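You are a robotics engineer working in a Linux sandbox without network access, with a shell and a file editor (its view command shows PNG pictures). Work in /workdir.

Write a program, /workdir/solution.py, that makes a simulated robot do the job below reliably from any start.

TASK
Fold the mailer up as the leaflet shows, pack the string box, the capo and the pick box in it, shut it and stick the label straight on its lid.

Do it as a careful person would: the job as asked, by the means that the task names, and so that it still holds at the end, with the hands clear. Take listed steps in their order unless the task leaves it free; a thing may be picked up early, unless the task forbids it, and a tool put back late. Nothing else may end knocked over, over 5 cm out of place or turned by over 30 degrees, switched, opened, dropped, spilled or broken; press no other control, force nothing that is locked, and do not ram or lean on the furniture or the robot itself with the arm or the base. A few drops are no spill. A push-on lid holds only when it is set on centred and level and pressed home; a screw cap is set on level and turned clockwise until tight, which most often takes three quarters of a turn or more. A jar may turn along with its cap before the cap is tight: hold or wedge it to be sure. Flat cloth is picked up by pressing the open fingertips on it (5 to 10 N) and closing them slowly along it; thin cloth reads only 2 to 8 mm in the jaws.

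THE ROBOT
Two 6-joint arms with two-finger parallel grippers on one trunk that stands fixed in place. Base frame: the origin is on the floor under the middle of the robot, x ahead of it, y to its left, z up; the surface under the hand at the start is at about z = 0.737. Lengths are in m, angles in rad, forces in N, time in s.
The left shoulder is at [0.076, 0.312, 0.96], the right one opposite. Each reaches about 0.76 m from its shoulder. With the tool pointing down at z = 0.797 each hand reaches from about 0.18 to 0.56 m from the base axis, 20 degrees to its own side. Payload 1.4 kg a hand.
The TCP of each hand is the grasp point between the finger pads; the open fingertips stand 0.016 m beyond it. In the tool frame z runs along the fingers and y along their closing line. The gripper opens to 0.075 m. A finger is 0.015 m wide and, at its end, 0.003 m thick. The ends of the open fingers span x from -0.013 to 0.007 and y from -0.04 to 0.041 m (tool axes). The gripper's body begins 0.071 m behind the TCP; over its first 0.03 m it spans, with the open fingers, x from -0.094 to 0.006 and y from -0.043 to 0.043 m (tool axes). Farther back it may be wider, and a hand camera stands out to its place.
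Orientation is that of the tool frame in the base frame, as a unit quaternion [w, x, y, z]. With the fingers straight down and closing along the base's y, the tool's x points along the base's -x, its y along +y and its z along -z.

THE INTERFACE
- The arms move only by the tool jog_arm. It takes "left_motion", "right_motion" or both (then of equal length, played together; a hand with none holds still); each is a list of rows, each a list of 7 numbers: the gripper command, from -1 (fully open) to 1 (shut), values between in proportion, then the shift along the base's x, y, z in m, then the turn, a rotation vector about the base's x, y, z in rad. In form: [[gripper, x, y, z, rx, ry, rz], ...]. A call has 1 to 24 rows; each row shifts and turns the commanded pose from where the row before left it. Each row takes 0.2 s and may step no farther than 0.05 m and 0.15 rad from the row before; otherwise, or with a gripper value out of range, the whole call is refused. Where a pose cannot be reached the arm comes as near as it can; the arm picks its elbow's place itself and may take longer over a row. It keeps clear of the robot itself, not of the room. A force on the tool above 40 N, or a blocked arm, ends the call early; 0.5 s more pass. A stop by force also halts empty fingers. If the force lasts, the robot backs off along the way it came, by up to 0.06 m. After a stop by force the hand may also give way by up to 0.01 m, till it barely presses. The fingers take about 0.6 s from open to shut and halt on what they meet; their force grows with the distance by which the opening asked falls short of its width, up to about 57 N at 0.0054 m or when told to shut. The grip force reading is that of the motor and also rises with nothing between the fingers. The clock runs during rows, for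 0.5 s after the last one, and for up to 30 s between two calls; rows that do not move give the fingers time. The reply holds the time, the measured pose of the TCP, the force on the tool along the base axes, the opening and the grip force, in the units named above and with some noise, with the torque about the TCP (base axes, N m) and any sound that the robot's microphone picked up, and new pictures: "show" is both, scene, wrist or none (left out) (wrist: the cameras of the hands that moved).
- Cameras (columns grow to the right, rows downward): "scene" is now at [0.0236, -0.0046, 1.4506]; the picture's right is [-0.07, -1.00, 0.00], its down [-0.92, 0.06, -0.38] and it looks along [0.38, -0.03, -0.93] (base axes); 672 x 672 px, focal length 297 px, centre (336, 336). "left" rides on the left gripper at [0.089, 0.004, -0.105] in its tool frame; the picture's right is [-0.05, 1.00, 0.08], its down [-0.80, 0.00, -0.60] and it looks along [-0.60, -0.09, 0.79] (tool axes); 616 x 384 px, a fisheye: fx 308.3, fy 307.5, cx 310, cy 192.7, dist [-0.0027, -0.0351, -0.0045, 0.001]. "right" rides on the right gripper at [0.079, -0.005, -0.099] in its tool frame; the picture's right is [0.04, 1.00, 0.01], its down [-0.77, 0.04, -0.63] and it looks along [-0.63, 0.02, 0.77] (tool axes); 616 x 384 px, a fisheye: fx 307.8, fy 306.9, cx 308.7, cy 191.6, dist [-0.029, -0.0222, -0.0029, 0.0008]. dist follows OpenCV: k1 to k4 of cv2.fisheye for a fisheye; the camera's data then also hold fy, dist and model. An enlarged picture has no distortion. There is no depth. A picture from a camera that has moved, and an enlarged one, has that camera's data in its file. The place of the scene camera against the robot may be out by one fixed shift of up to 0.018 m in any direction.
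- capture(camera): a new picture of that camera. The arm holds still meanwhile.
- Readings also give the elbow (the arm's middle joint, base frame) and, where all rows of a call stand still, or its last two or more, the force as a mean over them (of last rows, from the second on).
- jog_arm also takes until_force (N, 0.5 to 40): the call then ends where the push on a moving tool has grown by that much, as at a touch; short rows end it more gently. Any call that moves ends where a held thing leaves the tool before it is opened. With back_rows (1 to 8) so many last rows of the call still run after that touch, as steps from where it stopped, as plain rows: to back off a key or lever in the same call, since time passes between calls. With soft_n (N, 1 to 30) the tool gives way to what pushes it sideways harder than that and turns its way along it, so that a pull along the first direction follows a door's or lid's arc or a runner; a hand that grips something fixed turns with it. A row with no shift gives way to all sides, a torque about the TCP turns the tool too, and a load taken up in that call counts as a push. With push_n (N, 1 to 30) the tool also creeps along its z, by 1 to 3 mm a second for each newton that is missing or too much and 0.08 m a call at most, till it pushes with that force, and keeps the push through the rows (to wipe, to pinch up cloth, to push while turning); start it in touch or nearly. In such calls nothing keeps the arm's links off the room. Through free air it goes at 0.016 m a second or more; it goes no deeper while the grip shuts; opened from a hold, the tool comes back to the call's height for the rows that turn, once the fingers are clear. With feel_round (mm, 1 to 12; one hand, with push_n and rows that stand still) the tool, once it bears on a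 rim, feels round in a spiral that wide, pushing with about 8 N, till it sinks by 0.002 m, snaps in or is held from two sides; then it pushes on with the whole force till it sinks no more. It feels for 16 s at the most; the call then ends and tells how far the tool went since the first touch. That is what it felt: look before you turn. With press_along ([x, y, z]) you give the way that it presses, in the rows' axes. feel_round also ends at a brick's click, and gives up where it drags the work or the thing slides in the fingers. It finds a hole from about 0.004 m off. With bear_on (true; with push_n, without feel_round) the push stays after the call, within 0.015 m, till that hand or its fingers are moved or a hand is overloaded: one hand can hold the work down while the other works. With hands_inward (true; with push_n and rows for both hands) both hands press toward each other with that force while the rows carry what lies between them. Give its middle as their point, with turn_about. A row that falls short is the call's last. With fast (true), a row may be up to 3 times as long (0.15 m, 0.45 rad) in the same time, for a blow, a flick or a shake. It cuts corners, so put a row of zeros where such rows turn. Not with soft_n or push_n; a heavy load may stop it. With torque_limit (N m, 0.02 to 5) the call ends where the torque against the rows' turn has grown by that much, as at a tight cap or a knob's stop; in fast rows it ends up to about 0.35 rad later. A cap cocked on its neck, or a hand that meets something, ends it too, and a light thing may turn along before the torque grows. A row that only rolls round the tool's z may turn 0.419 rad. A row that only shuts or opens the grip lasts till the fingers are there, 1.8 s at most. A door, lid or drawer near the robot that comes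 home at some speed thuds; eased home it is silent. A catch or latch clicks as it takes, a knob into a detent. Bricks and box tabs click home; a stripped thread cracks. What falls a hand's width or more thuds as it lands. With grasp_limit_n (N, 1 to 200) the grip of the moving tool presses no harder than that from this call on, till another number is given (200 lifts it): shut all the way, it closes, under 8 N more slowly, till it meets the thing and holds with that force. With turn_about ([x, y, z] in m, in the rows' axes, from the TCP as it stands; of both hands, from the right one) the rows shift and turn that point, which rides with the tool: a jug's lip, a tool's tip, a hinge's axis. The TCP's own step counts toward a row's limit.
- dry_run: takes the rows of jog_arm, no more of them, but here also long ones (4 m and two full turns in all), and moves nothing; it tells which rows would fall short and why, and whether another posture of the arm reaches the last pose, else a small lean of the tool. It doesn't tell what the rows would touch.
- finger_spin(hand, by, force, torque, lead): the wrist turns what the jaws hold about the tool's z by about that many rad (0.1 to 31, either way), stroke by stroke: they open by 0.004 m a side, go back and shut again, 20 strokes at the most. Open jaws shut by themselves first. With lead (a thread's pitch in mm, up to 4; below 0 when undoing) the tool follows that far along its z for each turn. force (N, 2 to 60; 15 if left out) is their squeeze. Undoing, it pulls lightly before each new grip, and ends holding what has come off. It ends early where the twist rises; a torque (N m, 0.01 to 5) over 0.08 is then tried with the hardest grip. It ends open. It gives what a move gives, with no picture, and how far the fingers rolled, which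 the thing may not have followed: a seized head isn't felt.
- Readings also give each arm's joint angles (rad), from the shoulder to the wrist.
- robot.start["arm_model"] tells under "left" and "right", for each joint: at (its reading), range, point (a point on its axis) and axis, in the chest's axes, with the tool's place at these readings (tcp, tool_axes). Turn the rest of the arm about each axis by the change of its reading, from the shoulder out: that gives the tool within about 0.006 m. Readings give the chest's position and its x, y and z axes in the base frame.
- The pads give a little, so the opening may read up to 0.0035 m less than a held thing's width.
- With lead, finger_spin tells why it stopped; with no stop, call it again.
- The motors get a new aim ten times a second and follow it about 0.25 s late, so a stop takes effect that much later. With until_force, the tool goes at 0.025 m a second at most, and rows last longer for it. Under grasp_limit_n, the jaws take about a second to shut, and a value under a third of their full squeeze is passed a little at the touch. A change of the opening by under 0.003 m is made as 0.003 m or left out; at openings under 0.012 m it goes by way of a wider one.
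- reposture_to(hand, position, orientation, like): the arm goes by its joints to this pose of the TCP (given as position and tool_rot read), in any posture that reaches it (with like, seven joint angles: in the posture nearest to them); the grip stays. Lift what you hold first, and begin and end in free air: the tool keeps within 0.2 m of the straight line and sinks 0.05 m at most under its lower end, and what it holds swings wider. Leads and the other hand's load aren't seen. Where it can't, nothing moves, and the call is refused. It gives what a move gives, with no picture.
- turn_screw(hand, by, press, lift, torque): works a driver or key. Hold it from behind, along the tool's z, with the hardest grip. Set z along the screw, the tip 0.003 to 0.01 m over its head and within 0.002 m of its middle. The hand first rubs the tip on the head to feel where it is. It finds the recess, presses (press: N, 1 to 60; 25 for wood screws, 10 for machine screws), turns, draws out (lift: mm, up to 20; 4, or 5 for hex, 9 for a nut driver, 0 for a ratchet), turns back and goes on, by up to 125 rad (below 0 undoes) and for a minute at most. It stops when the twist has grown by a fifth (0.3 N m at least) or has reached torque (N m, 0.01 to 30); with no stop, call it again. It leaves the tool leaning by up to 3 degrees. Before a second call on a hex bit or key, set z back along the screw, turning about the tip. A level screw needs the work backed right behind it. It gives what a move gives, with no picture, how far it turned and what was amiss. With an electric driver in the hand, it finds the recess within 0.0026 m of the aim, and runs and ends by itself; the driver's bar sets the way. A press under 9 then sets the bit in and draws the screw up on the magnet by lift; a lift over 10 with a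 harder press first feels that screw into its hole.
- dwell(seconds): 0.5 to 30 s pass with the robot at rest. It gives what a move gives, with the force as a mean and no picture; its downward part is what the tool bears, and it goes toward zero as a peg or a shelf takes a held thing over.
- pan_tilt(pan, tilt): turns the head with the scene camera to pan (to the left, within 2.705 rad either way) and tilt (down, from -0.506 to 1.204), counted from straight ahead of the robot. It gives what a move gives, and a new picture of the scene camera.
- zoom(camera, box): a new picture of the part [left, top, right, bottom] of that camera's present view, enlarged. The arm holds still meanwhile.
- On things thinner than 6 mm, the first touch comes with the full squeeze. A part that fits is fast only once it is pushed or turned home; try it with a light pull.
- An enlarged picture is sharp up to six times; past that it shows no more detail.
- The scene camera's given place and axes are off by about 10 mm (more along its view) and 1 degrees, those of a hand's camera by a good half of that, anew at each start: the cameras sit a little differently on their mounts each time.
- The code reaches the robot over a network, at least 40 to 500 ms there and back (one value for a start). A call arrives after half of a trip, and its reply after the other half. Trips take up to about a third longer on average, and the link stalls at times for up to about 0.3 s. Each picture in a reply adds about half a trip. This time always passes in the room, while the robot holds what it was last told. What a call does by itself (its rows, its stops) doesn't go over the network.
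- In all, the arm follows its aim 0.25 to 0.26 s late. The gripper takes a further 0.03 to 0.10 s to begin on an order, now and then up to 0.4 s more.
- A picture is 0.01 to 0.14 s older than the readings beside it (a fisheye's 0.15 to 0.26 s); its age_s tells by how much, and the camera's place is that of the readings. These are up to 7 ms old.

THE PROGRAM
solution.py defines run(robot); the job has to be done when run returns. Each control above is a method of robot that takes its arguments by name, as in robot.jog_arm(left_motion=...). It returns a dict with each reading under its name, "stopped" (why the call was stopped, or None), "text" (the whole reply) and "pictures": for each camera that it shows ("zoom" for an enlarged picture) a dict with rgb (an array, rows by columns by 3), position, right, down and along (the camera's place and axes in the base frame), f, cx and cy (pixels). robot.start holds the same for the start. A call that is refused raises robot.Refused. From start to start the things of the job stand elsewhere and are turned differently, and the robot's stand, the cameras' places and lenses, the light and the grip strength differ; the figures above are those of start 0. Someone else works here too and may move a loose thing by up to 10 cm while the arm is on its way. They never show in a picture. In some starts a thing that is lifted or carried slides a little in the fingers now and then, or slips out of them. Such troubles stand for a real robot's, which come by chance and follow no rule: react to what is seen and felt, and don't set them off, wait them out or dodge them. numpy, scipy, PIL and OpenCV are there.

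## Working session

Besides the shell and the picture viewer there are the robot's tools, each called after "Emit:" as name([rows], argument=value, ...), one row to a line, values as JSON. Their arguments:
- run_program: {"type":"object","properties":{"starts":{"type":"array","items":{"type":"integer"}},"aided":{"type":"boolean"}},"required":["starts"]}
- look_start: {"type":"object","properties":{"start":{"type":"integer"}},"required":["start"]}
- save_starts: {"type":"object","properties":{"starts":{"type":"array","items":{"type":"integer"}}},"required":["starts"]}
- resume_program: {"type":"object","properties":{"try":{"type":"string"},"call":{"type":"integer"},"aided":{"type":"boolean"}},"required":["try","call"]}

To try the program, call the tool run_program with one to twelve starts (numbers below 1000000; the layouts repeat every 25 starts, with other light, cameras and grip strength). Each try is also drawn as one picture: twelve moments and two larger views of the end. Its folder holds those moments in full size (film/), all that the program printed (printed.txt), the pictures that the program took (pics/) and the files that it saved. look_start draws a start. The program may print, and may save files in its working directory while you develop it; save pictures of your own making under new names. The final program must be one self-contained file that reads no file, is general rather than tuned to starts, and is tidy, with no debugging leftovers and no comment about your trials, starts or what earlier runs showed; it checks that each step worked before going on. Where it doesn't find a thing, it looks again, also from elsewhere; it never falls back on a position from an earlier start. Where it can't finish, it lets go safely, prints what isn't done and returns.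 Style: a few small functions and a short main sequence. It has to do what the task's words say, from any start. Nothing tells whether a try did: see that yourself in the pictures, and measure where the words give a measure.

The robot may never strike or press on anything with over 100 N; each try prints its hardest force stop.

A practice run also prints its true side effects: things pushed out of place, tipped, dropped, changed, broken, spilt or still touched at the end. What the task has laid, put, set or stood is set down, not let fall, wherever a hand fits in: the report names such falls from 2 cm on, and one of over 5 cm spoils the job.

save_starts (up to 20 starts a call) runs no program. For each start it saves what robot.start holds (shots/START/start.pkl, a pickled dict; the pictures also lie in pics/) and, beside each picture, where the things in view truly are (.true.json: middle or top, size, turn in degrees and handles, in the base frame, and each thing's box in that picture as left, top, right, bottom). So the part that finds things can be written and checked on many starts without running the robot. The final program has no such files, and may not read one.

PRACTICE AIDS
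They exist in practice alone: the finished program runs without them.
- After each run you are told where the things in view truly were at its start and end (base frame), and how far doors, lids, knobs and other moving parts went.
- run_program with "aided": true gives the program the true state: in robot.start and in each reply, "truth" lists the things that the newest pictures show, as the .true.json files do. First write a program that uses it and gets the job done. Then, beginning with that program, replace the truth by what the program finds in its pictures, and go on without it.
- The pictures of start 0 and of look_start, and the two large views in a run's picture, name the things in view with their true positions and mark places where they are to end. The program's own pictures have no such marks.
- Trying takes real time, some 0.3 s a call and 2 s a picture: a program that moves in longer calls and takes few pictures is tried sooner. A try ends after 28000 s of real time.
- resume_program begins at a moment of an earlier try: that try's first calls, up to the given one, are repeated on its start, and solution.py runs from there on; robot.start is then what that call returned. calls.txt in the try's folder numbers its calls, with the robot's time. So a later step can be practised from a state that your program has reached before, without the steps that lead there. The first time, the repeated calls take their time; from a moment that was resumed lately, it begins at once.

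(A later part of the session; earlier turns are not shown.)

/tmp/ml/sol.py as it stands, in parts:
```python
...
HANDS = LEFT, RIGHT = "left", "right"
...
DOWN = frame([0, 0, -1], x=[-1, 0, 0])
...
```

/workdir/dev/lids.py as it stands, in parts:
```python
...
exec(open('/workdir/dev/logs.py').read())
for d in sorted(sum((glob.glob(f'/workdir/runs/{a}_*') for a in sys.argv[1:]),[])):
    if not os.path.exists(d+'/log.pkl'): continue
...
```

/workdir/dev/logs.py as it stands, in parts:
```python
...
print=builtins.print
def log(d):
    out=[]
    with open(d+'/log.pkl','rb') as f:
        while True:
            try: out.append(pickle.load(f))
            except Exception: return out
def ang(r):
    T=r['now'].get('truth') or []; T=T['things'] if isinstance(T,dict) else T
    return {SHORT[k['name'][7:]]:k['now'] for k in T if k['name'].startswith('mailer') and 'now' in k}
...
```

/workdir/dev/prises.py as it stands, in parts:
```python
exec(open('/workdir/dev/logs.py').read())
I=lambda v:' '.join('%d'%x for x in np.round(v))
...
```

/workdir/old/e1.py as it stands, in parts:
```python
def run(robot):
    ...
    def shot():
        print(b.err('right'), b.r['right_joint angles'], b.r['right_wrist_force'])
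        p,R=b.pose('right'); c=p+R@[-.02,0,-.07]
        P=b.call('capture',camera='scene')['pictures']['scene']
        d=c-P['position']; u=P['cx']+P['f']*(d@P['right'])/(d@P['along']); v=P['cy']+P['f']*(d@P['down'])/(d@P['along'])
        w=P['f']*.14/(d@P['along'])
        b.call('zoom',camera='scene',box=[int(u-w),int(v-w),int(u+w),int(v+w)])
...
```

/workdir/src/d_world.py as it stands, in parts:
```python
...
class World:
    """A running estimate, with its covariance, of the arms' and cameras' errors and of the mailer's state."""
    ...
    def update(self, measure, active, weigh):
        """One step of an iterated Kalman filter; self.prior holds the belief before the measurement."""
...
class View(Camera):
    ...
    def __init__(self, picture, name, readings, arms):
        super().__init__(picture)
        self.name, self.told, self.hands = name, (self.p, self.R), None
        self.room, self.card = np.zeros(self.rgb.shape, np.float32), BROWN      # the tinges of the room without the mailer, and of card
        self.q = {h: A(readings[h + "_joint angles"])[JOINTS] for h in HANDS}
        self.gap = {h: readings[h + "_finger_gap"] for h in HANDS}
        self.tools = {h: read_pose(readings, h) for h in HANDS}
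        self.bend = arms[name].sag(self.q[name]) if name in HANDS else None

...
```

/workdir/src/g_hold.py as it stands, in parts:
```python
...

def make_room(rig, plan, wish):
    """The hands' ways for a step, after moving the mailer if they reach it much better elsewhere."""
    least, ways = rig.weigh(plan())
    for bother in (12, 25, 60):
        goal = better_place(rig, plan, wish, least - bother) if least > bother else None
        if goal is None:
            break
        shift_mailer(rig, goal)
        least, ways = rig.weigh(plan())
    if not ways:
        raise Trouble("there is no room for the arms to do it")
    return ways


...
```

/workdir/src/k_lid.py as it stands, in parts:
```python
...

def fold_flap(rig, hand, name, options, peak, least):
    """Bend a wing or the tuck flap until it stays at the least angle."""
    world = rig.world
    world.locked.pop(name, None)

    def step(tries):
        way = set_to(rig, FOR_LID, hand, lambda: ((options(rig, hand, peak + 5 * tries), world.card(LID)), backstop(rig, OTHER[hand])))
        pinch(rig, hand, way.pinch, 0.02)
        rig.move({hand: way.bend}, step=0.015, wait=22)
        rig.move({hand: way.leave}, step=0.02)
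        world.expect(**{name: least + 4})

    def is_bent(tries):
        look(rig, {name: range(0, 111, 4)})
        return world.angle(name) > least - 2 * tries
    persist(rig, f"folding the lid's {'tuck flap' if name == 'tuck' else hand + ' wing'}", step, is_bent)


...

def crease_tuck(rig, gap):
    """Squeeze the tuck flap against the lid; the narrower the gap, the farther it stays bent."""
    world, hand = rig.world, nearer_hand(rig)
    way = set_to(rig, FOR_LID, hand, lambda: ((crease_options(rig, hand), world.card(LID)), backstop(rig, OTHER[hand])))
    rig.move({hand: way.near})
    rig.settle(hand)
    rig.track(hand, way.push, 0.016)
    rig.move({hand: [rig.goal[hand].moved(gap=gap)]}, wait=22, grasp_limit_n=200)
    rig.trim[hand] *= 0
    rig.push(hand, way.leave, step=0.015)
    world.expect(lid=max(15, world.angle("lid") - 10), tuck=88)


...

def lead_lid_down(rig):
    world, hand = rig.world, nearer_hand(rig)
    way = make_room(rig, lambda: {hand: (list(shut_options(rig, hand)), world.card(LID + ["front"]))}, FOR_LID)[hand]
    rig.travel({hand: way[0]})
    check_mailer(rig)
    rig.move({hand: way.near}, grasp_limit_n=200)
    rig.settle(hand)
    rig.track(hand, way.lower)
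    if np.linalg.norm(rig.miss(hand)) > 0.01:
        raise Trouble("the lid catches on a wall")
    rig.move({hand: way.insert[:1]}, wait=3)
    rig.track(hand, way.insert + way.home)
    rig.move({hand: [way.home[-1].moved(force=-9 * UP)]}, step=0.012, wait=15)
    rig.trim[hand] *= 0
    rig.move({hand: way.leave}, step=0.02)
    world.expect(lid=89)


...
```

```bash
cd /workdir && cat > /tmp/r2.py <<'E'
exec(open('/workdir/dev/logs.py').read())
for d in sorted(sum((glob.glob(f'/workdir/runs/{a}_*') for a in sys.argv[1:]),[])):
    if not os.path.exists(d+'/log.pkl'): continue
    T={}; out=''; cur=None; peak=0; gap=1; L=log(d); ti=World.__dict__.get('NAMES')
    for r in L:
        a=ang(r); by=[b.split(':')[0] for b in r['by']]
        st=[k for k in('fold_flap','crease_tuck','lead_lid_down') if k in by and 'make_room' not in by and 'set_to' not in by and 'look' not in by and 'let_go' not in by]
        s=st[0] if st else None
        if s!=cur:
            if cur=='fold_flap' and peak>30: out+=f" | flap pk{peak:.0f}"; pend=True
            if cur=='crease_tuck': out+=f" | cr g{gap*1000:.0f} pk{peak:.0f}"
            if cur=='lead_lid_down': out+=f"->{T['lid']:.1f}/{T['tuck']:.0f}"
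            if s=='crease_tuck': out+=f" rest{T['tuck']:.0f}"
            if s=='lead_lid_down': out+=f" | DOWN lid{T['lid']:.0f} tuck {T['tuck']:.0f}(est {np.degrees(r['x'][World.index('tuck')]) if hasattr(World,'index') else -1:.0f}) w{T['wingL']:.0f},{T['wingR']:.0f}"
            cur=s; peak=0; gap=1
        T.update(a)
        if cur:
            peak=max(peak,T.get('tuck',0))
            if cur=='crease_tuck' and r['control']=='jog_arm':
                g=[r['now'][h+'_finger_gap'] for h in HANDS if r['now'][h+'_finger_gap']>.002]
                if g: gap=min(gap,min(g))
    if out: print(d[14:].replace('_start','/'), out[:330])
E
python3 /tmp/r2.py 118 120 121 124; sed -n 1,60p src/d_world.py | head -5; grep -n "def \|^class " src/d_world.py src/e_rig.py src/f_find.py
```

```text
118/13  rest45 | cr g17 pk137 | DOWN lid27 tuck 80(est -1) w82,84->27.4/80 | DOWN lid27 tuck 80(est -1) w82,84->90.8/89
118/20  rest47 | cr g16 pk147 | DOWN lid23 tuck 87(est -1) w85,83->23.1/87 | DOWN lid23 tuck 87(est -1) w85,83->90.8/89
118/3  rest44 | cr g17 pk148 | DOWN lid22 tuck 85(est -1) w85,85->22.1/85 | DOWN lid22 tuck 85(est -1) w85,85->90.8/89
120/54  rest45 | cr g17 pk142 | DOWN lid24 tuck 82(est -1) w82,87->24.5/82 | DOWN lid24 tuck 82(est -1) w82,87->90.8/89
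120/61  rest46 | cr g17 pk89 rest52 | cr g55 pk52 rest52 | cr g55 pk52 rest52 | cr g55 pk52
120/66  rest45 | cr g17 pk131 | DOWN lid30 tuck 76(est -1) w82,81->30.0/76 | DOWN lid30 tuck 76(est -1) w82,81->56.0/60 rest60 | cr g17 pk134 rest79 | cr g4 pk172 | DOWN lid41 tuck 100(est -1) w86,86->40.8/100 | DOWN lid41 tuck 100(est -1) w86,86->90.9/96
120/67  rest48 | cr g17 pk106
120/73  rest47 | cr g17 pk142 | DOWN lid25 tuck 82(est -1) w83,86->24.9/82 | DOWN lid25 tuck 82(est -1) w83,86->90.8/89
120/8  rest45 | cr g17 pk145 | DOWN lid24 tuck 86(est -1) w86,82->23.9/86 | DOWN lid24 tuck 86(est -1) w86,82->90.8/89
121/54  rest46 | cr g12 pk165 | DOWN lid8 tuck 98(est -1) w82,86->8.0/98 | DOWN lid8 tuck 98(est -1) w82,86->90.7/98
121/60  rest46 | cr g13 pk138 | DOWN lid23 tuck 80(est -1) w82,81->22.9/80 | DOWN lid23 tuck 80(est -1) w82,81->90.8/89
121/61  rest46 | cr g13 pk139 | DOWN lid20 tuck 80(est -1) w82,81->19.5/80 | DOWN lid20 tuck 80(est -1) w82,81->90.8/89
121/69  rest48 | cr g12 pk164 | DOWN lid9 tuck 96(est -1) w87,80->9.4/96 | DOWN lid9 tuck 96(est -1) w87,80->15.2/96 | DOWN lid29 tuck 96(est -1) w87,80->28.8/96 | DOWN lid29 tuck 96(est -1) w87,80->55.3/95
121/71  rest47 | cr g13 pk160 | DOWN lid18 tuck 94(est -1) w83,81->18.5/94 | DOWN lid18 tuck 94(est -1) w83,81->90.8/94
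121/77  rest47 | cr g12 pk166 | DOWN lid11 tuck 96(est -1) w84,81->11.1/96 | DOWN lid11 tuck 96(est -1) w84,81->90.9/96
121/84  rest47 | cr g13 pk162 | DOWN lid9 tuck 94(est -1) w82,81->9.3/94 | DOWN lid9 tuck 94(est -1) w82,81->90.8/94
121/89  rest46 | cr g11 pk166 | DOWN lid12 tuck 98(est -1) w85,85->11.6/98 | DOWN lid12 tuck 98(est -1) w85,85->90.9/97
121/90  rest47 | cr g11 pk166 | DOWN lid11 tuck 98(est -1) w81,82->10.7/98 | DOWN lid11 tuck 98(est -1) w81,82->90.9/96
121/99  rest48 | cr g14 pk136 | DOWN lid21 tuck 78(est -1) w79,87->21.3/78 | DOWN lid21 tuck 78(est -1) w79,87->90.8/89
124/100  rest46 | cr g12 pk59 rest46 | cr g42 pk55 rest45 | cr g2 pk172 | DOWN lid24 tuck 100(est -1) w84,87->24.2/100 | DOWN lid24 tuck 100(est -1) w84,87->90.1/99
124/101  rest44 | cr g12 pk164 | DOWN lid16 tuck 97(est -1) w85,83->16.4/97 | DOWN lid16 tuck 97(est -1) w85,83->90.8/96
124/102  rest47 | cr g11 pk166 | DOWN lid12 tuck 97(est -1) w84,85->11.9/97 | DOWN lid12 tuck 97(est -1) w84,85->55.0/97 rest97 | cr g5 pk172
124/103  rest44 | cr g12 pk164 | DOWN lid9 tuck 96(est -1) w86,84->9.3/96 | DOWN lid9 tuck 96(est -1) w86,84->90.9/96
124/105  rest46 | cr g14 pk141 | DOWN lid19 tuck 82(est -1) w83,84->19.1/82 | DOWN lid19 tuck 82(est -1) w83,84->90.8/89
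124/106  rest45 | cr g13 pk75 rest45 | cr g4 pk172 rest101 | cr g6 pk172 | DOWN lid22 tuck 104(est -1) w84,84->22.2/104 | DOWN lid22 tuck 104(est -1) w84,84->90.4/100
124/107  rest46 | cr g11 pk163 | DOWN lid14 tuck 97(est -1) w84,86->14.1/97 | DOWN lid14 tuck 97(est -1) w84,86->90.9/96
124/109  rest49 | cr g12 pk166 | DOWN lid10 tuck 97(est -1) w86,84->10.0/97 | DOWN lid10 tuck 97(est -1) w86,84->91.0/96
124/112  rest46 | cr g13 pk162 | DOWN lid11 tuck 94(est -1) w86,89->10.8/94 | DOWN lid11 tuck 94(est -1) w86,89->90.8/95
124/113  rest45 | cr g12 pk166 | DOWN lid10 tuck 97(est -1) w84,84->10.5/97 | DOWN lid10 tuck 97(est -1) w84,84->90.9/96
124/117  rest46 | cr g12 pk164 | DOWN lid14 tuck 95(est -1) w85,86->14.4/95 | DOWN lid14 tuck 95(est -1) w85,86->90.6/95
124/122  rest46 | cr g13 pk132 | DOWN lid10 tuck 77(est -1) w87,84->10.2/77 | DOWN lid10 tuck 77(est -1) w87,84->90.9/89
# ---------------------------------------------------------------- what the pictures tell

def hand_blocks(gap):
    """Corners of the convex blocks that make up a hand, from the point between the fingertips (m)."""
    def block(*slices):
src/d_world.py:3:def hand_blocks(gap):
src/d_world.py:5:    def block(*slices):
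src/d_world.py:22:class Outline(NamedTuple):
src/d_world.py:31:class World:
src/d_world.py:44:    def __init__(self, arms):
src/d_world.py:58:    def reset(self, index, value, spread):
src/d_world.py:64:    def loosen(self, shift=0.004, turn=2.0):
src/d_world.py:68:    def expect(self, **degrees):
src/d_world.py:71:    def fix(self, **degrees):
src/d_world.py:75:    def angle(self, name):
src/d_world.py:78:    def box(self, x=None):
src/d_world.py:82:    def place(self):
src/d_world.py:85:    def panels(self, x=None):
src/d_world.py:88:    def card(self, without=(), stages=6, **degrees):
src/d_world.py:95:    def true_pose(self, hand, q, p, R, x=None, bend=None):
src/d_world.py:104:    def joints_for(self, hand, p, R, force):
src/d_world.py:110:    def aim(self, view, x=None):
src/d_world.py:120:    def update(self, measure, active, weigh):
src/d_world.py:135:    def free(self, *slices):
src/d_world.py:140:    def edges(self, x=None):
src/d_world.py:147:    def card_along(self, origin, X):
src/d_world.py:161:    def robot_mask(self, view):
src/d_world.py:176:    def outline_in(self, view):
src/d_world.py:195:    def see(self, view, reaches=WIDE[1:], turn=0.0, least=0.55):
src/d_world.py:212:            def measure(x):
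src/d_world.py:223:    def search_turn(self, view):
src/d_world.py:234:    def sketch(self, view):
src/d_world.py:247:    def scores(self, view, changes):
src/d_world.py:258:    def search(self, view, changes, price=0.0):
src/d_world.py:262:    def likely_slides(self, view, far):
src/d_world.py:271:    def nudge(self, view, ways, scales):
src/d_world.py:277:    def bending(self, **degrees):
src/d_world.py:281:    def search_folds(self, view, choices):
src/d_world.py:286:    def raised(self):
src/d_world.py:289:    def bend_to(self, view, searches, slides, scales):
src/d_world.py:298:    def find(self, view, *searches, slides=(), least=0.55):
src/d_world.py:314:    def see_fingertips(self, views):
src/d_world.py:320:        def predict(x):
src/d_world.py:336:def find_fingertip(rgb, uv):
src/d_world.py:347:class View(Camera):
src/d_world.py:350:    def __init__(self, picture, name, readings, arms):
src/d_world.py:360:    def cues(self):
src/d_world.py:364:    def clues(self):
src/d_world.py:374:    def contrast(self):
src/d_world.py:378:    def edge_strength(self, uv, n, cut):
src/d_world.py:384:def read_pose(readings, hand):
src/e_rig.py:6:class Pose(NamedTuple):
src/e_rig.py:13:    def toward(self, other, share):
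src/e_rig.py:17:    def moved(self, by=0.0, **changes):
src/e_rig.py:20:    def eased(self, by=0.0, **changes):
src/e_rig.py:24:    def back(self, distance, **changes):
src/e_rig.py:28:    def carried(self, R, t):
src/e_rig.py:32:class Way(list):
src/e_rig.py:35:    def __init__(self, **stretches):
src/e_rig.py:39:    def carried(self, R, t):
src/e_rig.py:43:class Block(NamedTuple):
src/e_rig.py:48:    def distance(self, points):
src/e_rig.py:53:class Rig:
src/e_rig.py:58:    def __init__(self, robot):
src/e_rig.py:71:    def call(self, control, **arguments):
src/e_rig.py:76:    def heard(self, sound):
src/e_rig.py:79:    def gap(self, hand):
src/e_rig.py:82:    def joints(self, hand):
src/e_rig.py:85:    def pose(self, hand):
src/e_rig.py:89:    def miss(self, hand):
src/e_rig.py:92:    def command_for(self, hand, pose):
src/e_rig.py:101:    def interpolate(self, ways, step, turn, last):
src/e_rig.py:113:    def rows(self, hand, poses):
src/e_rig.py:124:    def move(self, ways, step=0.035, turn=0.13, wait=0, **options):
src/e_rig.py:143:    def snag(self, hands):
src/e_rig.py:148:    def push(self, hand, way, **options):
src/e_rig.py:153:    def settle(self, *hands, within=0.0015, most=0.008):
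src/e_rig.py:164:    def track(self, hand, way, stride=0.014, most=0.03):
src/e_rig.py:182:    def watch(self, hand, drift):
src/e_rig.py:185:    def room(self, points):
src/e_rig.py:188:    def rate(self, hand, options, card, tips=0.0):
src/e_rig.py:206:    def weigh(self, plans, tips=0.0, least=np.inf):
src/e_rig.py:226:    def best(self, plans, tips=0.0):
src/e_rig.py:232:    def travel(self, targets, tips=0.004):
src/e_rig.py:234:        def ways(hand):
src/e_rig.py:249:    def parked(self, hand, swing=0.9):
src/e_rig.py:255:    def park(self, swing=0.9):
src/e_rig.py:266:    def view(self, name):
src/e_rig.py:270:    def close_view(self, centre, half):
src/e_rig.py:281:    def turn_head(self, pan, tilt):
src/e_rig.py:287:    def at(self, u, v, w=0):
src/e_rig.py:291:    def way(self, u, v, w=0):
src/e_rig.py:294:    def local(self, p):
src/f_find.py:12:def rectangle(length, width, n=8):
src/f_find.py:19:def search_outline(view, image, outline, near, within, yaws, step=0.005):
src/f_find.py:36:def find_rectangles(view, image, size, centre, far):
src/f_find.py:57:def find_label(view, centre, far):
src/f_find.py:61:def tint(name, view):
src/f_find.py:65:def find_item(name, view, centre, far):
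src/f_find.py:80:def locate(rig, name, near):
src/f_find.py:93:def find_border(view, image, length, near, within, yaws):
src/f_find.py:100:def note_label(rig, label):
src/f_find.py:107:def survey(rig):
src/f_find.py:125:def note_colours(rig):
src/f_find.py:133:def find_blank(rig):
src/f_find.py:149:def calibrate(rig, hand):
src/f_find.py:171:def get_bearings(rig):
src/f_find.py:187:def look(rig, *searches):
```

```bash
cd /workdir && python3 dev/lids.py 121 124 | grep crea | cut -c1-230
```

```text
121/54 693 crea 0/46 3/47 6/52 9/62 12/74 15/86 20/101 22/116 17/126 12/165(-6) 13/165(-11) 13/165(-11) 8/98(-11) => 8/98
121/60 584 crea 1/46(3) 3/49(3) 7/56(3) 12/55(3) 15/58(3) 20/65(3) 27/77(3) 30/88(7) 46/93(11) 50/92(14)t3 38/138(14)t3 23/80(14) => 23/80
121/61 627 crea 1/46(3) 4/48(3) 8/50(3) 11/55(3) 14/63(3) 18/72(3) 24/83(3) 35/84(11) 42/96(11) 30/133(10) 30/139(13) 31/139(17) 31/139(17) 20/80(16) => 20/80
121/69 657 crea 0/48 3/50 6/55 9/64 11/77 14/85 20/100 25/116 20/125 20/164(-4) 9/96(-5) => 9/96
121/71 651 crea 1/47 3/49 7/51 10/56 14/62 19/71 26/82 34/90(3) 42/111(3) 20/160 23/160 23/160 19/95 => 19/95
121/77 735 crea -1/47 1/49 4/50 8/51 11/60 16/73 19/86 27/100 25/123(4) 18/166 11/96 => 11/96
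121/84 672 crea 2/48(4) 3/48(4) 6/56(4) 9/62(4) 12/70(4) 17/82(4) 20/95(4) 20/112(7) 20/123(7) 22/162 9/94 => 9/94
121/89 824 crea 1/46(3) 3/49(3) 7/52(3) 10/58(3) 13/66(3) 17/76(3) 22/90(3) 29/108(4) 28/123(8) 19/166 18/165 18/165 12/98 => 12/98
121/90 628 crea -0/47(3) 3/48(3) 6/52(3) 9/57(3) 12/68(3) 17/78(3) 22/92(3) 23/109(5) 22/125(5) 15/166 15/166(-3) 15/166(-3) 11/98(-3) => 11/98
121/99 932 crea -0/48 2/50 6/51 11/52 15/58 20/68 26/77 35/82(6) 48/89(7) 39/136(7) 21/78(7) => 21/78
124/100 639 crea 2/46 4/47 8/51 10/53 18/54 24/54 34/59 42/58(6) 58/57(9)t4 35/46(15) 29/46(-24) => 29/46
124/100 663 crea 29/46 33/48 38/52(4) 43/55(3) 50/55(7) 54/55(7)t5 48/47(7) 36/46(7) 30/46(5) 29/45(-26) => 29/45
124/100 690 crea 31/48 37/53 42/57 52/62t5 52/70t5 50/75t5 49/76t5 49/76t5 49/76t5 49/76t5 21/172(4)t6 24/100(4) => 24/100
124/101 753 crea 1/44(6) 4/48(6) 8/49(6) 12/52(6) 15/61(6) 21/69(6) 26/81(6) 32/95(7) 35/116(7) 20/164(5) 22/164(5) 22/164(5) 16/97(5) => 16/97
124/102 834 crea 1/47 2/50 6/50 9/56 12/68 16/79 22/94 29/106 24/124 22/166 12/97 => 12/97
124/102 885 crea 55/97(-5) 55/97(-5) 55/100 55/114 55/120t2 37/172(-3)t2 38/103 => 38/103
124/103 756 crea 1/44 2/45 6/49 8/55 10/68 14/77 17/90 22/101 23/116 20/125 21/164 9/96(-3) => 9/96
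124/105 775 crea 2/47 3/48 7/54 11/54 15/59 21/69 30/81 36/84(7) 42/98(8) 36/141(9)t3 19/82(9) => 19/82
124/106 721 crea 1/45 4/48 8/52 13/53 17/54 22/62 31/72 38/74(7) 54/75(13)t3 34/45(16) 27/45(-22) => 27/45
124/106 746 crea 27/45 31/48 34/60 38/72(4) 45/85(5)t4 44/102(5)t5 42/108(5)t5 21/172(6)t5 20/101(6) => 20/101
124/106 770 crea 20/101 20/101 20/101 23/110 26/126 17/172(-6) 22/104(-5) => 22/104
124/107 673 crea 0/46 2/49 6/52 9/59 12/70 16/80 21/93 29/106 31/115(4) 21/163 21/163 21/163 14/97 => 14/97
124/109 671 crea -0/49 2/50 6/55 8/62 11/73 16/81 18/98 26/112 25/123(4) 24/123(4) 19/166(-5) 10/97(-5) => 10/97
124/112 697 crea 1/46 2/47 6/49 9/55 11/65 15/78 20/88 26/106 24/123(3) 24/123(3) 22/162 11/94 => 11/94
124/113 632 crea 1/45 3/46 7/49 10/52 12/61 16/73 22/86 22/111(5) 21/125(5) 20/166 10/97 => 10/97
124/117 821 crea 1/46 3/48 6/53 8/58 12/69 15/79 19/95 26/107 32/121(3) 21/164 14/95 => 14/95
124/122 810 crea -1/46 2/47 5/55 7/62 10/72 13/82 15/100 18/109 18/113 20/115t4 20/112t2 20/112t2 23/132(5) 11/77(5) => 10/77
```

```bash
cd /workdir && python3 dev/lids.py 121 124 | grep lead | sed -E 's/\([-0-9]+\)//g' | cut -c1-200; sed -n 85,184p src/e_rig.py
```

```text
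121/54 714 lead 8/98 8/101 8/113 14/125 17/126 22/126 26/126 33/126 40/124 48/124 49/123 50/141 57/140 67/140 71/128 75/124 76/101 82/99 85/98 91/98 91/98 => 91/98
121/60 603 lead 23/80 26/84 30/97 34/113 40/113 47/113 52/113 54/111 54/110 55/109 56/126 63/125 72/124 75/106 78/99 79/98 84/95 88/92 89/90 91/89 91/89 => 91/89
121/61 652 lead 20/80 22/86 26/100 30/116 33/122 38/123 43/123 48/123 52/122 52/121 54/138 48/135 54/138 58/137 65/136 71/136 78/120 81/111 81/97 86/93 90/90 91/89 91/89 => 91/89
121/69 674 lead 9/96 10/100 11/114 15/126 19/128 24/128 26/130 27/133 27/133 27/133 27/133 27/132 28/132 28/132 28/132 28/132 23/152 22/149 22/149 27/149 28/149 30/149 32/149 35/149 38/150 40/150 42/1
121/69 726 lead 29/96 29/96 30/96 36/104 43/108 49/110 52/111 52/126 58/126 67/124 71/123 70/102 73/101 80/98 86/95 90/95 55/95 => 55/95
121/71 674 lead 18/94 19/96 21/105 26/119 30/123 34/124 38/125 43/125 48/124 50/124 52/140 59/140 69/140 74/131 75/127 75/101 81/97 84/95 87/95 90/94 91/94 91/94 => 91/94
121/77 753 lead 11/96 11/96 13/115 17/126 22/128 28/129 32/130 37/129 43/129 46/129 48/144 55/144 67/146 71/135 69/133 69/133 75/100 81/97 89/96 91/96 91/96 => 91/96
121/84 689 lead 9/94 11/100 11/116 14/128 18/129 22/131 26/131 30/131 34/131 40/130 47/128 49/142 58/143 68/144 71/133 73/130 72/130 72/101 80/98 88/94 91/94 91/94 91/94 => 91/94
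121/89 847 lead 12/98 12/98 13/109 17/122 22/124 26/125 30/126 36/126 41/126 47/125 49/141 59/141 67/141 72/126 73/127 76/100 81/98 86/97 91/97 91/97 => 91/97
121/90 649 lead 11/98 11/99 12/115 17/127 21/129 26/129 30/129 34/130 40/129 47/127 50/143 57/143 68/143 73/131 72/130 68/128 69/126 72/102 80/98 87/98 89/97 91/96 91/96 => 91/96
121/99 952 lead 21/78 23/82 28/97 36/106 42/109 47/110 53/110 53/110 54/108 56/123 53/120 53/120 59/119 66/117 72/116 75/100 78/99 78/99 79/99 83/96 88/92 91/89 91/89 => 91/89
124/100 709 lead 24/100 24/100 26/104 34/113 38/116 44/116 49/117 52/116 53/116 51/140 57/140 64/140 72/140 76/124 75/100 82/99 88/99 91/100 90/99 => 90/99
124/101 780 lead 16/97 16/97 18/106 23/114 28/117 32/119 37/120 42/119 47/119 50/118 52/135 60/135 69/135 70/123 76/116 74/101 81/98 86/96 91/96 91/96 => 91/96
124/102 852 lead 12/97 12/97 13/114 17/126 23/129 28/129 33/129 40/128 46/128 48/127 49/143 56/143 65/145 73/133 74/102 77/100 85/96 87/96 88/96 55/97 => 55/97
124/103 775 lead 9/96 10/101 11/111 14/121 18/124 22/126 27/126 32/125 42/122 51/120 52/120 52/134 59/134 68/134 72/123 76/116 74/101 80/98 86/96 87/96 91/96 91/96 => 91/96
124/105 793 lead 19/82 20/84 23/106 30/114 36/115 42/116 48/116 52/115 53/114 54/114 56/128 62/137 57/130 60/130 65/129 71/128 76/117 79/107 72/101 79/98 87/93 88/91 91/89 91/89 => 91/89
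124/106 783 lead 22/104 22/104 24/106 32/118 35/123 40/123 44/123 49/123 50/123 51/123 52/140 57/139 66/139 74/138 72/103 79/103t3 87/101t8 88/101 91/100 90/100 => 90/100
124/107 694 lead 14/97 14/97 15/109 21/120 26/124 30/127 35/127 39/128 45/127 48/127 48/142 55/142 66/142 72/136 70/133 70/133 74/101 81/97 87/96 91/96 91/96 91/96 => 91/96
124/109 691 lead 10/97 11/101 11/115 15/125 19/130 23/131 27/131 31/131 36/131 44/130 49/129 50/144 57/144 68/144 72/133 72/130 72/130 71/130 74/101 82/97 88/96 91/96 91/96 91/96 => 91/96
124/112 716 lead 11/94 12/98 11/116 16/127 20/129 24/130 29/130 33/130 39/129 46/129 48/143 55/143 65/145 70/134 72/131 72/131 76/100 81/98 88/96 91/95 91/95 => 91/95
124/113 652 lead 10/97 11/100 11/115 14/128 19/129 22/130 26/130 31/130 36/129 42/129 49/127 50/142 58/142 69/143 74/130 73/127 74/101 79/99 86/97 90/96 91/96 91/96 => 91/96
124/117 839 lead 14/95 15/96 17/115 22/125 27/126 32/126 36/127 41/126 46/126 48/126 49/141 56/141 66/141 73/129 77/125 74/101 78/99 86/95 90/95 91/95 91/95 => 91/95
124/122 841 lead 10/77 13/92 14/114 18/126 22/128 25/129 30/128 35/128 42/127 49/125 51/125 48/141 45/140 45/140 52/141 55/140 60/140 66/140 74/126 80/120 76/100 82/97 88/92 91/89 91/89 91/89 => 91/89
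    def pose(self, hand):
        self.world.reset(self.world.PLAY[hand], 0, 0)
        return self.world.true_pose(hand, self.joints(hand), *read_pose(self.now, hand))

    def miss(self, hand):
        return self.goal[hand].p - self.pose(hand)[0]

    def command_for(self, hand, pose):
        """The command that brings the fingertips to a true pose and makes them press as wanted."""
        arm, q = self.arms[hand], self.world.joints_for(hand, pose.p, pose.R, pose.force)
        q -= arm.sag(q)
        beyond = q - np.clip(q, arm.range[:, 0] + 0.01, arm.range[:, 1] - 0.01)
        if (np.abs(beyond) > [0.04, 0.04, 0.5, 0.06, 0.06, 0.15]).any():
            raise Trouble(f"the {hand} hand cannot reach {np.round(pose.p, 3).tolist()}")
        return arm.forward(q - beyond + [0, beyond[2] / 2, 0, beyond[2] / 2, 0, 0])[:2]

    def interpolate(self, ways, step, turn, last):
        """Cut the hands' ways into steps that they take together."""
        steps = {h: [] for h in ways}
        for k in range(max(map(len, ways.values()))):
            to = {h: way[min(k, len(way) - 1)] for h, way in ways.items()}
            n = max(max((np.linalg.norm(to[h].p - last[h].p) + 0.002 * np.linalg.norm(to[h].force - last[h].force)) / step,
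                        np.linalg.norm(rotvec(to[h].R @ last[h].R.T)) / turn, k == 0 or to[h].gap != last[h].gap) for h in ways)
            for h in ways:
                steps[h] += [last[h].toward(to[h], s) for s in np.linspace(0, 1, int(np.ceil(n - 1e-3)) + 1)[1:]]
            last = to
        return steps

    def rows(self, hand, poses):
        """The rows that take a hand's command through these poses."""
        rows = []
        for pose, (p1, R1) in [(pose, self.command_for(hand, pose.moved(self.trim[hand]))) for pose in poses]:
            p0, R0 = self.sent[hand]
            shift, spin = p1 - R1 @ TIP - (p0 - R0 @ TIP), rotvec(R1 @ R0.T)
            shift, spin = shift / max(1, np.linalg.norm(shift) / 0.0499), spin / max(1, np.linalg.norm(spin) / 0.1499)
            self.sent[hand], self.goal[hand] = (p0 - R0 @ TIP + shift + rot(spin) @ R0 @ TIP, rot(spin) @ R0), pose
            rows.append([float(n) for n in (1 - 2 * pose.gap / OPEN, *shift, *spin)])
        return rows

    def move(self, ways, step=0.035, turn=0.13, wait=0, **options):
        """Take the hands along their waypoints. A stop takes both hands' commands back to where they are."""
        steps = {h: way + way[-1:] * wait for h, way in self.interpolate(ways, step, turn, self.goal).items()}
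        while any(steps.values()):
            self.call("jog_arm", **{h + "_motion": self.rows(h, way[:24]) for h, way in steps.items()}, **options)
            done, stopped = 24, self.now["stopped"]
            if stopped or "out of reach" in self.now["text"]:
                meant, self.adrift = dict(self.goal), True
                for h in HANDS:
                    if stopped or h + " hand out of reach" in self.now["text"]:
                        self.sent[h], self.goal[h] = read_pose(self.now, h), Pose(*self.pose(h), meant[h].gap)
                        self.trim[h] = np.zeros(3)
                slip = re.search(r"row (\d+).*left the tool", stopped or "")
                if not slip:
                    raise self.snag(ways)
                done = int(slip[1])
                self.move({h: [steps[h][done - 1] if h in steps else meant[h]] for h in HANDS}, step=0.015)
            steps = {h: way[done:] for h, way in steps.items()}

    def snag(self, hands):
        for hand in hands:
            self.snags[hand].append(self.joints(hand))
        return Trouble("an arm was held up on its way")

    def push(self, hand, way, **options):
        """Move a hand that pushes the card, while the hand that holds the card down pushes back."""
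        hold = self.goal[OTHER[hand]]
        self.move({hand: way, OTHER[hand]: [hold.moved(force=hold.force * UP - 0.8 * pose.force * LEVEL) for pose in way]}, **options)

    def settle(self, *hands, within=0.0015, most=0.008):
        """Make up for the joints' friction; a hand that presses down keeps its height."""
        for _ in range(4):
            miss = {h: self.miss(h) * (LEVEL if self.goal[h].force.any() else 1) for h in hands}
            miss = {h: m for h, m in miss.items() if np.linalg.norm(m) > within}
            if not miss:
                return
            for h in miss:
                self.trim[h] = np.clip(self.trim[h] + miss[h], -most, most)
            self.move({h: [self.goal[h]] for h in miss})

    def track(self, hand, way, stride=0.014, most=0.03):
        """Push card along waypoints, making up for what the hand stays behind, while the other hand holds against it."""
        other, path = OTHER[hand], self.interpolate({hand: way}, stride / 8, 0.035, self.goal)[hand]
        places, (p0, R0) = A([pose.p for pose in path]), self.pose(other)
        reached, stalls, drift = 0, 0, np.zeros(3)
        while reached < len(path) - 2 and stalls < 4:
            aim = min(reached + 8, len(path) - 1)
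            self.push(hand, [path[aim].moved(drift)], step=stride / 1.5)
            p1, R1 = self.pose(other)
            drift = (p1 - p0 + np.cross(rotvec(R1 @ R0.T) * UP, places[aim] - p0) * (self.gap(other) > 0.001)) * LEVEL
            trim = self.trim[hand] + 0.8 * self.miss(hand)
            self.trim[hand] = trim / max(1, np.linalg.norm(trim) / most)
            misses = np.linalg.norm(places[reached:aim + 1] + drift - self.pose(hand)[0], axis=1)
            gain = (misses - 1e-4 * np.arange(len(misses))).argmin()
            reached, stalls = reached + gain, 0 if gain else stalls + 1
            self.watch(hand, drift)
        self.world.x[self.world.BOX][:3] += (self.pose(other)[0] - p0) * LEVEL

    def watch(self, hand, drift):
        pass
```

```bash
cd /workdir && python3 dev/lg.py 124_start102 945 955 r lid 2>&1 | cut -c1-220;  python3 dev/lg.py 124_start117 883 893 r lid 2>&1 | cut -c1-220; python3 - <<'E'
exec(open('/workdir/dev/logs.py').read())
for d,ns in (('124_start102',(951,952,953)),('124_start117',(889,890,891))):
    for r in log('runs/'+d):
        if r['n'] in ns: print(r['n'],r['by'],r['control'], r['now'].get('text','')[:420].replace('\n',' | '), np.round(r['now']['right_joint angles'],2), list(r.keys()))
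E
sed -n 185,297p src/e_rig.py
```

```text
945      box[20 23 1 1 t0] 
946 travel  r[274 -121 104] e[-1 0 -4] F[1 -1 0] g36  box[2 -1 1 0 t0] 
949 peel_label  r[276 -93 80] e[2 2 -1] F[0 0 0] g36  
950 settle  r[279 -89 81] e[-2 -1 -2] F[0 0 0] g36  
951 settle  r[278 -90 79] e[-1 -1 0] F[0 0 0] g36  
952 peel_label  r[279 -89 86] e[-1 1 -9] F[0 0 -1] g0  stopped in row 2 (right hand): the force on the to
953 draw_back  r[272 -139 127] e[0 0 2] F[1 2 -1] g15  
954 draw_back  r[272 -139 127] e[0 0 2] F[0 1 0] g15  
955 travel  r[362 -314 201] e[1 1 2] F[0 -2 -1] g75  
883 travel  r[386 -218 217] e[-1 -2 0] F[-1 -1 0] g75  box[5 9 0 1 t0] 
885 travel  r[293 -96 102] e[0 0 1] F[0 1 1] g40 lid=90.8 box[2 0 0 -0 t0] 
888 peel_label  r[299 -69 79] e[-1 2 0] F[0 -1 1] g40  
889 settle  r[298 -67 79] e[0 -1 0] F[0 -1 1] g40  
890 peel_label  r[300 -63 88] e[-2 -2 -11] F[1 1 1] g0  stopped in row 2 (right hand): the force on the to
891 draw_back  r[295 -94 135] e[0 7 11] F[1 0 -1] g15  
892 draw_back  r[295 -94 135] e[0 7 11] F[1 -1 0] g15  
893 travel  r[377 -241 207] e[1 5 10] F[0 1 0] g75  box[2 0 0 -0 t0] 
951 ['peel_label:2182', 'settle:881'] jog_arm t: 2197.6 | left_position: [0.2059, 0.4768, 0.9708] | left_tool_rot: [-0.021, -0.436, 0.9, 0.001] | left_wrist_force: [-0.4, -0.3, 0.1] | left_wrist_torque: [-0.01, 0.02, 0.01] | left_finger_gap: 0.075 | left_finger_force: 0.2 | left_joint angles: [-0.873, 0.04, 0.0, 1.829, 1.311, 1.59, 0.03] | left_elbow: [0.0801, 0.3231, 1.224] | right_position: [0.4588, -0.2237, 0.8425] | right_tool_rot: [-0.363, 0.668, -0.572, 0.308] | right_wrist_for [ 0.4  0.4  0.   2.6 -0.8  1.7 -1.4] ['n', 'control', 'by', 'now', 'goal', 'trim', 'pose', 'x']
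952 ['stick_label:2201', 'peel_label:2183'] jog_arm t: 2199.7 | left_position: [0.2061, 0.4766, 0.9708] | left_tool_rot: [-0.021, -0.436, 0.9, 0.001] | left_wrist_force: [-0.2, 0.3, -0.4] | left_wrist_torque: [0.01, 0.04, 0.04] | left_finger_gap: 0.075 | left_finger_force: 0.0 | left_joint angles: [-0.873, 0.04, 0.0, 1.829, 1.311, 1.588, 0.03] | left_elbow: [0.0801, 0.3231, 1.224] | right_position: [0.4592, -0.2244, 0.8496] | right_tool_rot: [-0.366, 0.666, -0.566, 0.32] | right_wrist_forc [ 0.4  0.3  0.   2.6 -0.8  1.8 -1.5] ['n', 'control', 'by', 'now', 'goal', 'trim', 'pose', 'x']
953 ['persist:1514', 'draw_back:1329'] jog_arm t: 2202.1 | left_position: [0.206, 0.4767, 0.9708] | left_tool_rot: [-0.021, -0.436, 0.9, 0.001] | left_wrist_force: [-0.5, 0.5, -0.9] | left_wrist_torque: [-0.02, 0.01, 0.0] | left_finger_gap: 0.075 | left_finger_force: 0.1 | left_joint angles: [-0.873, 0.04, 0.0, 1.829, 1.311, 1.588, 0.03] | left_elbow: [0.0801, 0.3231, 1.224] | right_position: [0.4103, -0.2314, 0.8913] | right_tool_rot: [-0.363, 0.667, -0.568, 0.317] | right_wrist_forc [ 0.4 -0.   0.   2.8 -0.6  1.8 -1.4] ['n', 'control', 'by', 'now', 'goal', 'trim', 'pose', 'x']
889 ['peel_label:2182', 'settle:881'] jog_arm t: 1703.4 | left_position: [0.204, 0.4732, 0.9679] | left_tool_rot: [-0.028, -0.413, 0.91, 0.006] | left_wrist_force: [0.2, -0.2, 0.0] | left_wrist_torque: [0.01, 0.02, 0.0] | left_finger_gap: 0.0751 | left_finger_force: 0.0 | left_joint angles: [-0.852, 0.031, 0.0, 1.852, 1.304, 1.604, 0.002] | left_elbow: [0.0789, 0.321, 1.2239] | right_position: [0.4003, -0.3085, 0.8369] | right_tool_rot: [0.338, -0.601, 0.655, -0.308] | right_wrist_fo [ 0.2  0.2  0.   2.9 -0.9  1.7 -1.4] ['n', 'control', 'by', 'now', 'goal', 'trim', 'pose', 'x']
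890 ['stick_label:2201', 'peel_label:2183'] jog_arm t: 1704.5 | left_position: [0.2044, 0.4728, 0.9676] | left_tool_rot: [-0.027, -0.413, 0.91, 0.005] | left_wrist_force: [0.0, -1.3, -0.6] | left_wrist_torque: [0.04, 0.03, 0.02] | left_finger_gap: 0.0751 | left_finger_force: 0.1 | left_joint angles: [-0.852, 0.031, 0.0, 1.852, 1.304, 1.602, 0.002] | left_elbow: [0.0789, 0.321, 1.2239] | right_position: [0.4034, -0.31, 0.8459] | right_tool_rot: [0.346, -0.591, 0.651, -0.328] | right_wrist_f [ 0.2  0.2  0.   2.9 -0.9  1.7 -1.4] ['n', 'control', 'by', 'now', 'goal', 'trim', 'pose', 'x']
891 ['persist:1514', 'draw_back:1329'] jog_arm t: 1706.9 | left_position: [0.2044, 0.4728, 0.9676] | left_tool_rot: [-0.027, -0.413, 0.91, 0.005] | left_wrist_force: [-0.4, -0.3, 0.5] | left_wrist_torque: [0.0, -0.01, -0.03] | left_finger_gap: 0.0751 | left_finger_force: 0.0 | left_joint angles: [-0.852, 0.031, 0.0, 1.852, 1.304, 1.602, 0.002] | left_elbow: [0.0789, 0.321, 1.2239] | right_position: [0.3747, -0.3095, 0.8938] | right_tool_rot: [0.333, -0.6, 0.657, -0.313] | right_wrist_ [ 0.2 -0.3  0.   2.9 -0.4  1.7 -1.4] ['n', 'control', 'by', 'now', 'goal', 'trim', 'pose', 'x']
    def room(self, points):
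        return np.min([block.distance(points) for block in self.obstacles.values()], 0)

    def rate(self, hand, options, card, tips=0.0):
        """Costs and ball centres of a hand's options (dislike, waypoints). Fingertips that are to touch nothing need that much room."""
        arm, first, radii = self.arms[hand], 0 if tips else 2, np.maximum(RADII, tips * (np.arange(len(RADII)) < 2))
        p, R, gap, force = (A([[pose[k] for pose in way] for _, way in options]) for k in range(4))
        q, sent = arm.inverse(p, R), self.world.joints_for(hand, p, R, force)
        slack, centres = np.minimum(arm.slack(q), arm.slack(sent)).min(1), arm.balls(q, gap)
        lowest = (R[:, :, 2] @ HAND_CORNERS.T + gap[..., None] * (R[:, :, 2] @ CORNER_SPREAD.T)).min(2) + p[..., 2]
        support = np.where(force[..., 2] < -1, -self.table.distance(p), 1)
        swept = np.concatenate([centres, (centres[:, 1:] + centres[:, :-1]) / 2], 1)
        room = np.c_[2 * (lowest - self.at(0, 0, 4)[2]), (self.room(swept) - radii).min(2), support].min(1)
        cost, fit = np.full(len(options), np.inf), (slack > 0.01) & (room > -0.003)
        near = cKDTree(card).query(centres[fit, :, first:], distance_upper_bound=0.065 + tips)[0] - radii[first:]
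        cost[fit] = (short(near, 0.001, 0.0015) + short(near, LEEWAY[first:], 0.007) + short(near, 0.04, 0.009) * (tips > 0)).max(2).sum(1)
        cost += A([o[0] for o in options]) + short(room, 0.02, 0.006) + short(slack, 0.2, 0.07)
        for snag in self.snags[hand]:
            cost += 15 * np.exp(-8 * ((q - snag) ** 2).sum(2).min(1))
        return cost, np.stack([centres, arm.balls(sent, gap)], 2)

    def weigh(self, plans, tips=0.0, least=np.inf):
        """The least cost of the hands' plans (options, card to keep clear of) together, and the ways that have it."""
        plans, rated, ways = {**plans, **{h: ([(0, [self.goal[h]])], None) for h in HANDS if h not in plans}}, [], None
        for hand, (options, card) in plans.items():
            cost, balls = self.rate(hand, options, [-UP] if card is None else card, tips)
            rated.append((hand, np.zeros(1) if card is None else cost, balls))
            if rated[-1][1].min() >= least:
                return np.inf, None
        (one, cost1, balls1), (two, cost2, balls2) = sorted(rated, key=lambda r: len(r[1]))
        for i in np.argsort(cost1)[:30]:
            for rivals in np.array_split(np.argsort(cost2), 1 + len(cost2) // 100):
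                rivals = rivals[cost1[i] + cost2[rivals] < least]
                if not len(rivals):
                    break
                apart = distance_apart(balls1[i], balls2[rivals])
                cost = np.where(apart > -0.003, cost1[i] + cost2[rivals] + short(apart, 0.04, 0.006), np.inf)
                if cost.min() < least:
                    least, ways = cost.min(), {one: plans[one][0][i][1], two: plans[two][0][rivals[cost.argmin()]][1]}
        return (least, ways) if ways else (np.inf, None)

    def best(self, plans, tips=0.0):
        ways = self.weigh(plans, tips)[1]
        if not ways:
            raise Trouble("the arms have no room for a move")
        return {h: ways[h] for h in plans}

    def travel(self, targets, tips=0.004):
        """Take the hands to these poses through free air, with that much room for the fingertips and what they hold."""
        def ways(hand):
            arm, a, b = self.arms[hand], self.goal[hand], targets[hand]
            q0, q1 = arm.inverse(a.p, a.R), arm.inverse(b.p, b.R)
            line = np.clip(q0 + np.outer(np.interp(range(1, 27), (4, 23), (0, 1)), q1 - q0), *(arm.range + [0.06, -0.06]).T)
            for lift, aside, fold_in in product((0, 0.07, 0.15, 0.25, 0.4, 0.6), (0, 0.15, 0.35), (0, 0.5, 1)):
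                detour = A([-aside, -lift * (1 + fold_in), lift * fold_in * 1.2, 0, 0, 0])
                q = np.clip(line + np.outer(np.interp(range(1, 27), (0, 6, 21, 27), (0, 1, 1, 0)), detour),
                            np.minimum(line, arm.range[:, 0] + 0.15), np.maximum(line, arm.range[:, 1] - 0.15))
                yield 4 * np.abs(detour).sum(), [*map(Pose, *arm.forward(q)[:2], [a.gap] * 12 + [b.gap] * 14), b]
        moving = [h for h in targets if not np.allclose(targets[h].p, self.goal[h].p)]
        if moving:
            self.trim.update({h: np.zeros(3) for h in moving})
            best = self.best({h: (list(ways(h)), self.world.card()) for h in moving}, tips)
            self.move({h: way[2::3] for h, way in best.items()}, step=0.045, turn=0.145)

    def parked(self, hand, swing=0.9):
        """A pose out of the head's sight of the table, turned as near to this far outward as there is room."""
        options = [(3 * abs(angle - swing), [Pose(self.arms[hand].points[0] * LEVEL + turn @ [0.235, 0, 0.95], turn @ DOWN, OPEN)])
                   for angle in np.arange(-0.7, 1.3, 0.1) for turn in [rot(-UP * SIDE[hand] * angle)]]
        return options[self.rate(hand, options, [-UP])[0].argmin()][1][0]

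    def park(self, swing=0.9):
        """Take the hands out of the way. A stop leaves their commands off the readings, so these are then set anew."""
        self.travel({h: self.parked(h, swing) for h in HANDS})
        for hand in HANDS * self.adrift:
            (p, R), self.sent[hand] = self.sent[hand], read_pose(self.now, hand)
            with suppress(self.robot.Refused):
                self.call("reposture_to", hand=hand, position=(p - R @ TIP).tolist(), like=self.now[hand + "_joint angles"],
                          orientation=np.roll(Rotation.from_matrix(R).as_quat(), 1).tolist())
                self.sent[hand] = p, R
        self.adrift = False

    def view(self, name):
        self.call("dwell", seconds=0.5)
        return self.world.aim(View(self.call("capture", camera=name)["pictures"][name], name, self.now, self.arms))

    def close_view(self, centre, half):
        """An enlarged picture of the scene around a point."""
        head = self.head
        head.p, head.R = head.told
        uv, size = head.project(centre), head.f[0] * half / ((centre - head.p) @ head.R[:, 2])
        corner = np.clip(uv - size, 0, A(head.rgb.shape[1::-1]) - 1 - 2 * size).astype(int)
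        box = left, top, right, bottom = [int(n) for n in (*corner, *(corner + int(2 * size)))]
        view = View(self.call("zoom", camera="scene", box=box)["pictures"]["zoom"], "scene", self.now, self.arms)
        view.room, view.card = cv2.resize(head.room[top:bottom, left:right], view.rgb.shape[1::-1]), head.card
        return self.world.aim(view)

    def turn_head(self, pan, tilt):
        self.head = View(self.call("pan_tilt", pan=pan, tilt=tilt)["pictures"]["scene"], "scene", self.now, self.arms)
        return self.head

    # Places and ways in the mailer's frame (mm, degrees).

    def at(self, u, v, w=0):
        R, t = self.world.box()
        return t + R @ A([u, v, w]) / 1000

    def way(self, u, v, w=0):
        return self.world.box()[0] @ unit([u, v, w])

    def local(self, p):
        R, t = self.world.box()
        return (p - t) @ R * 1000
```

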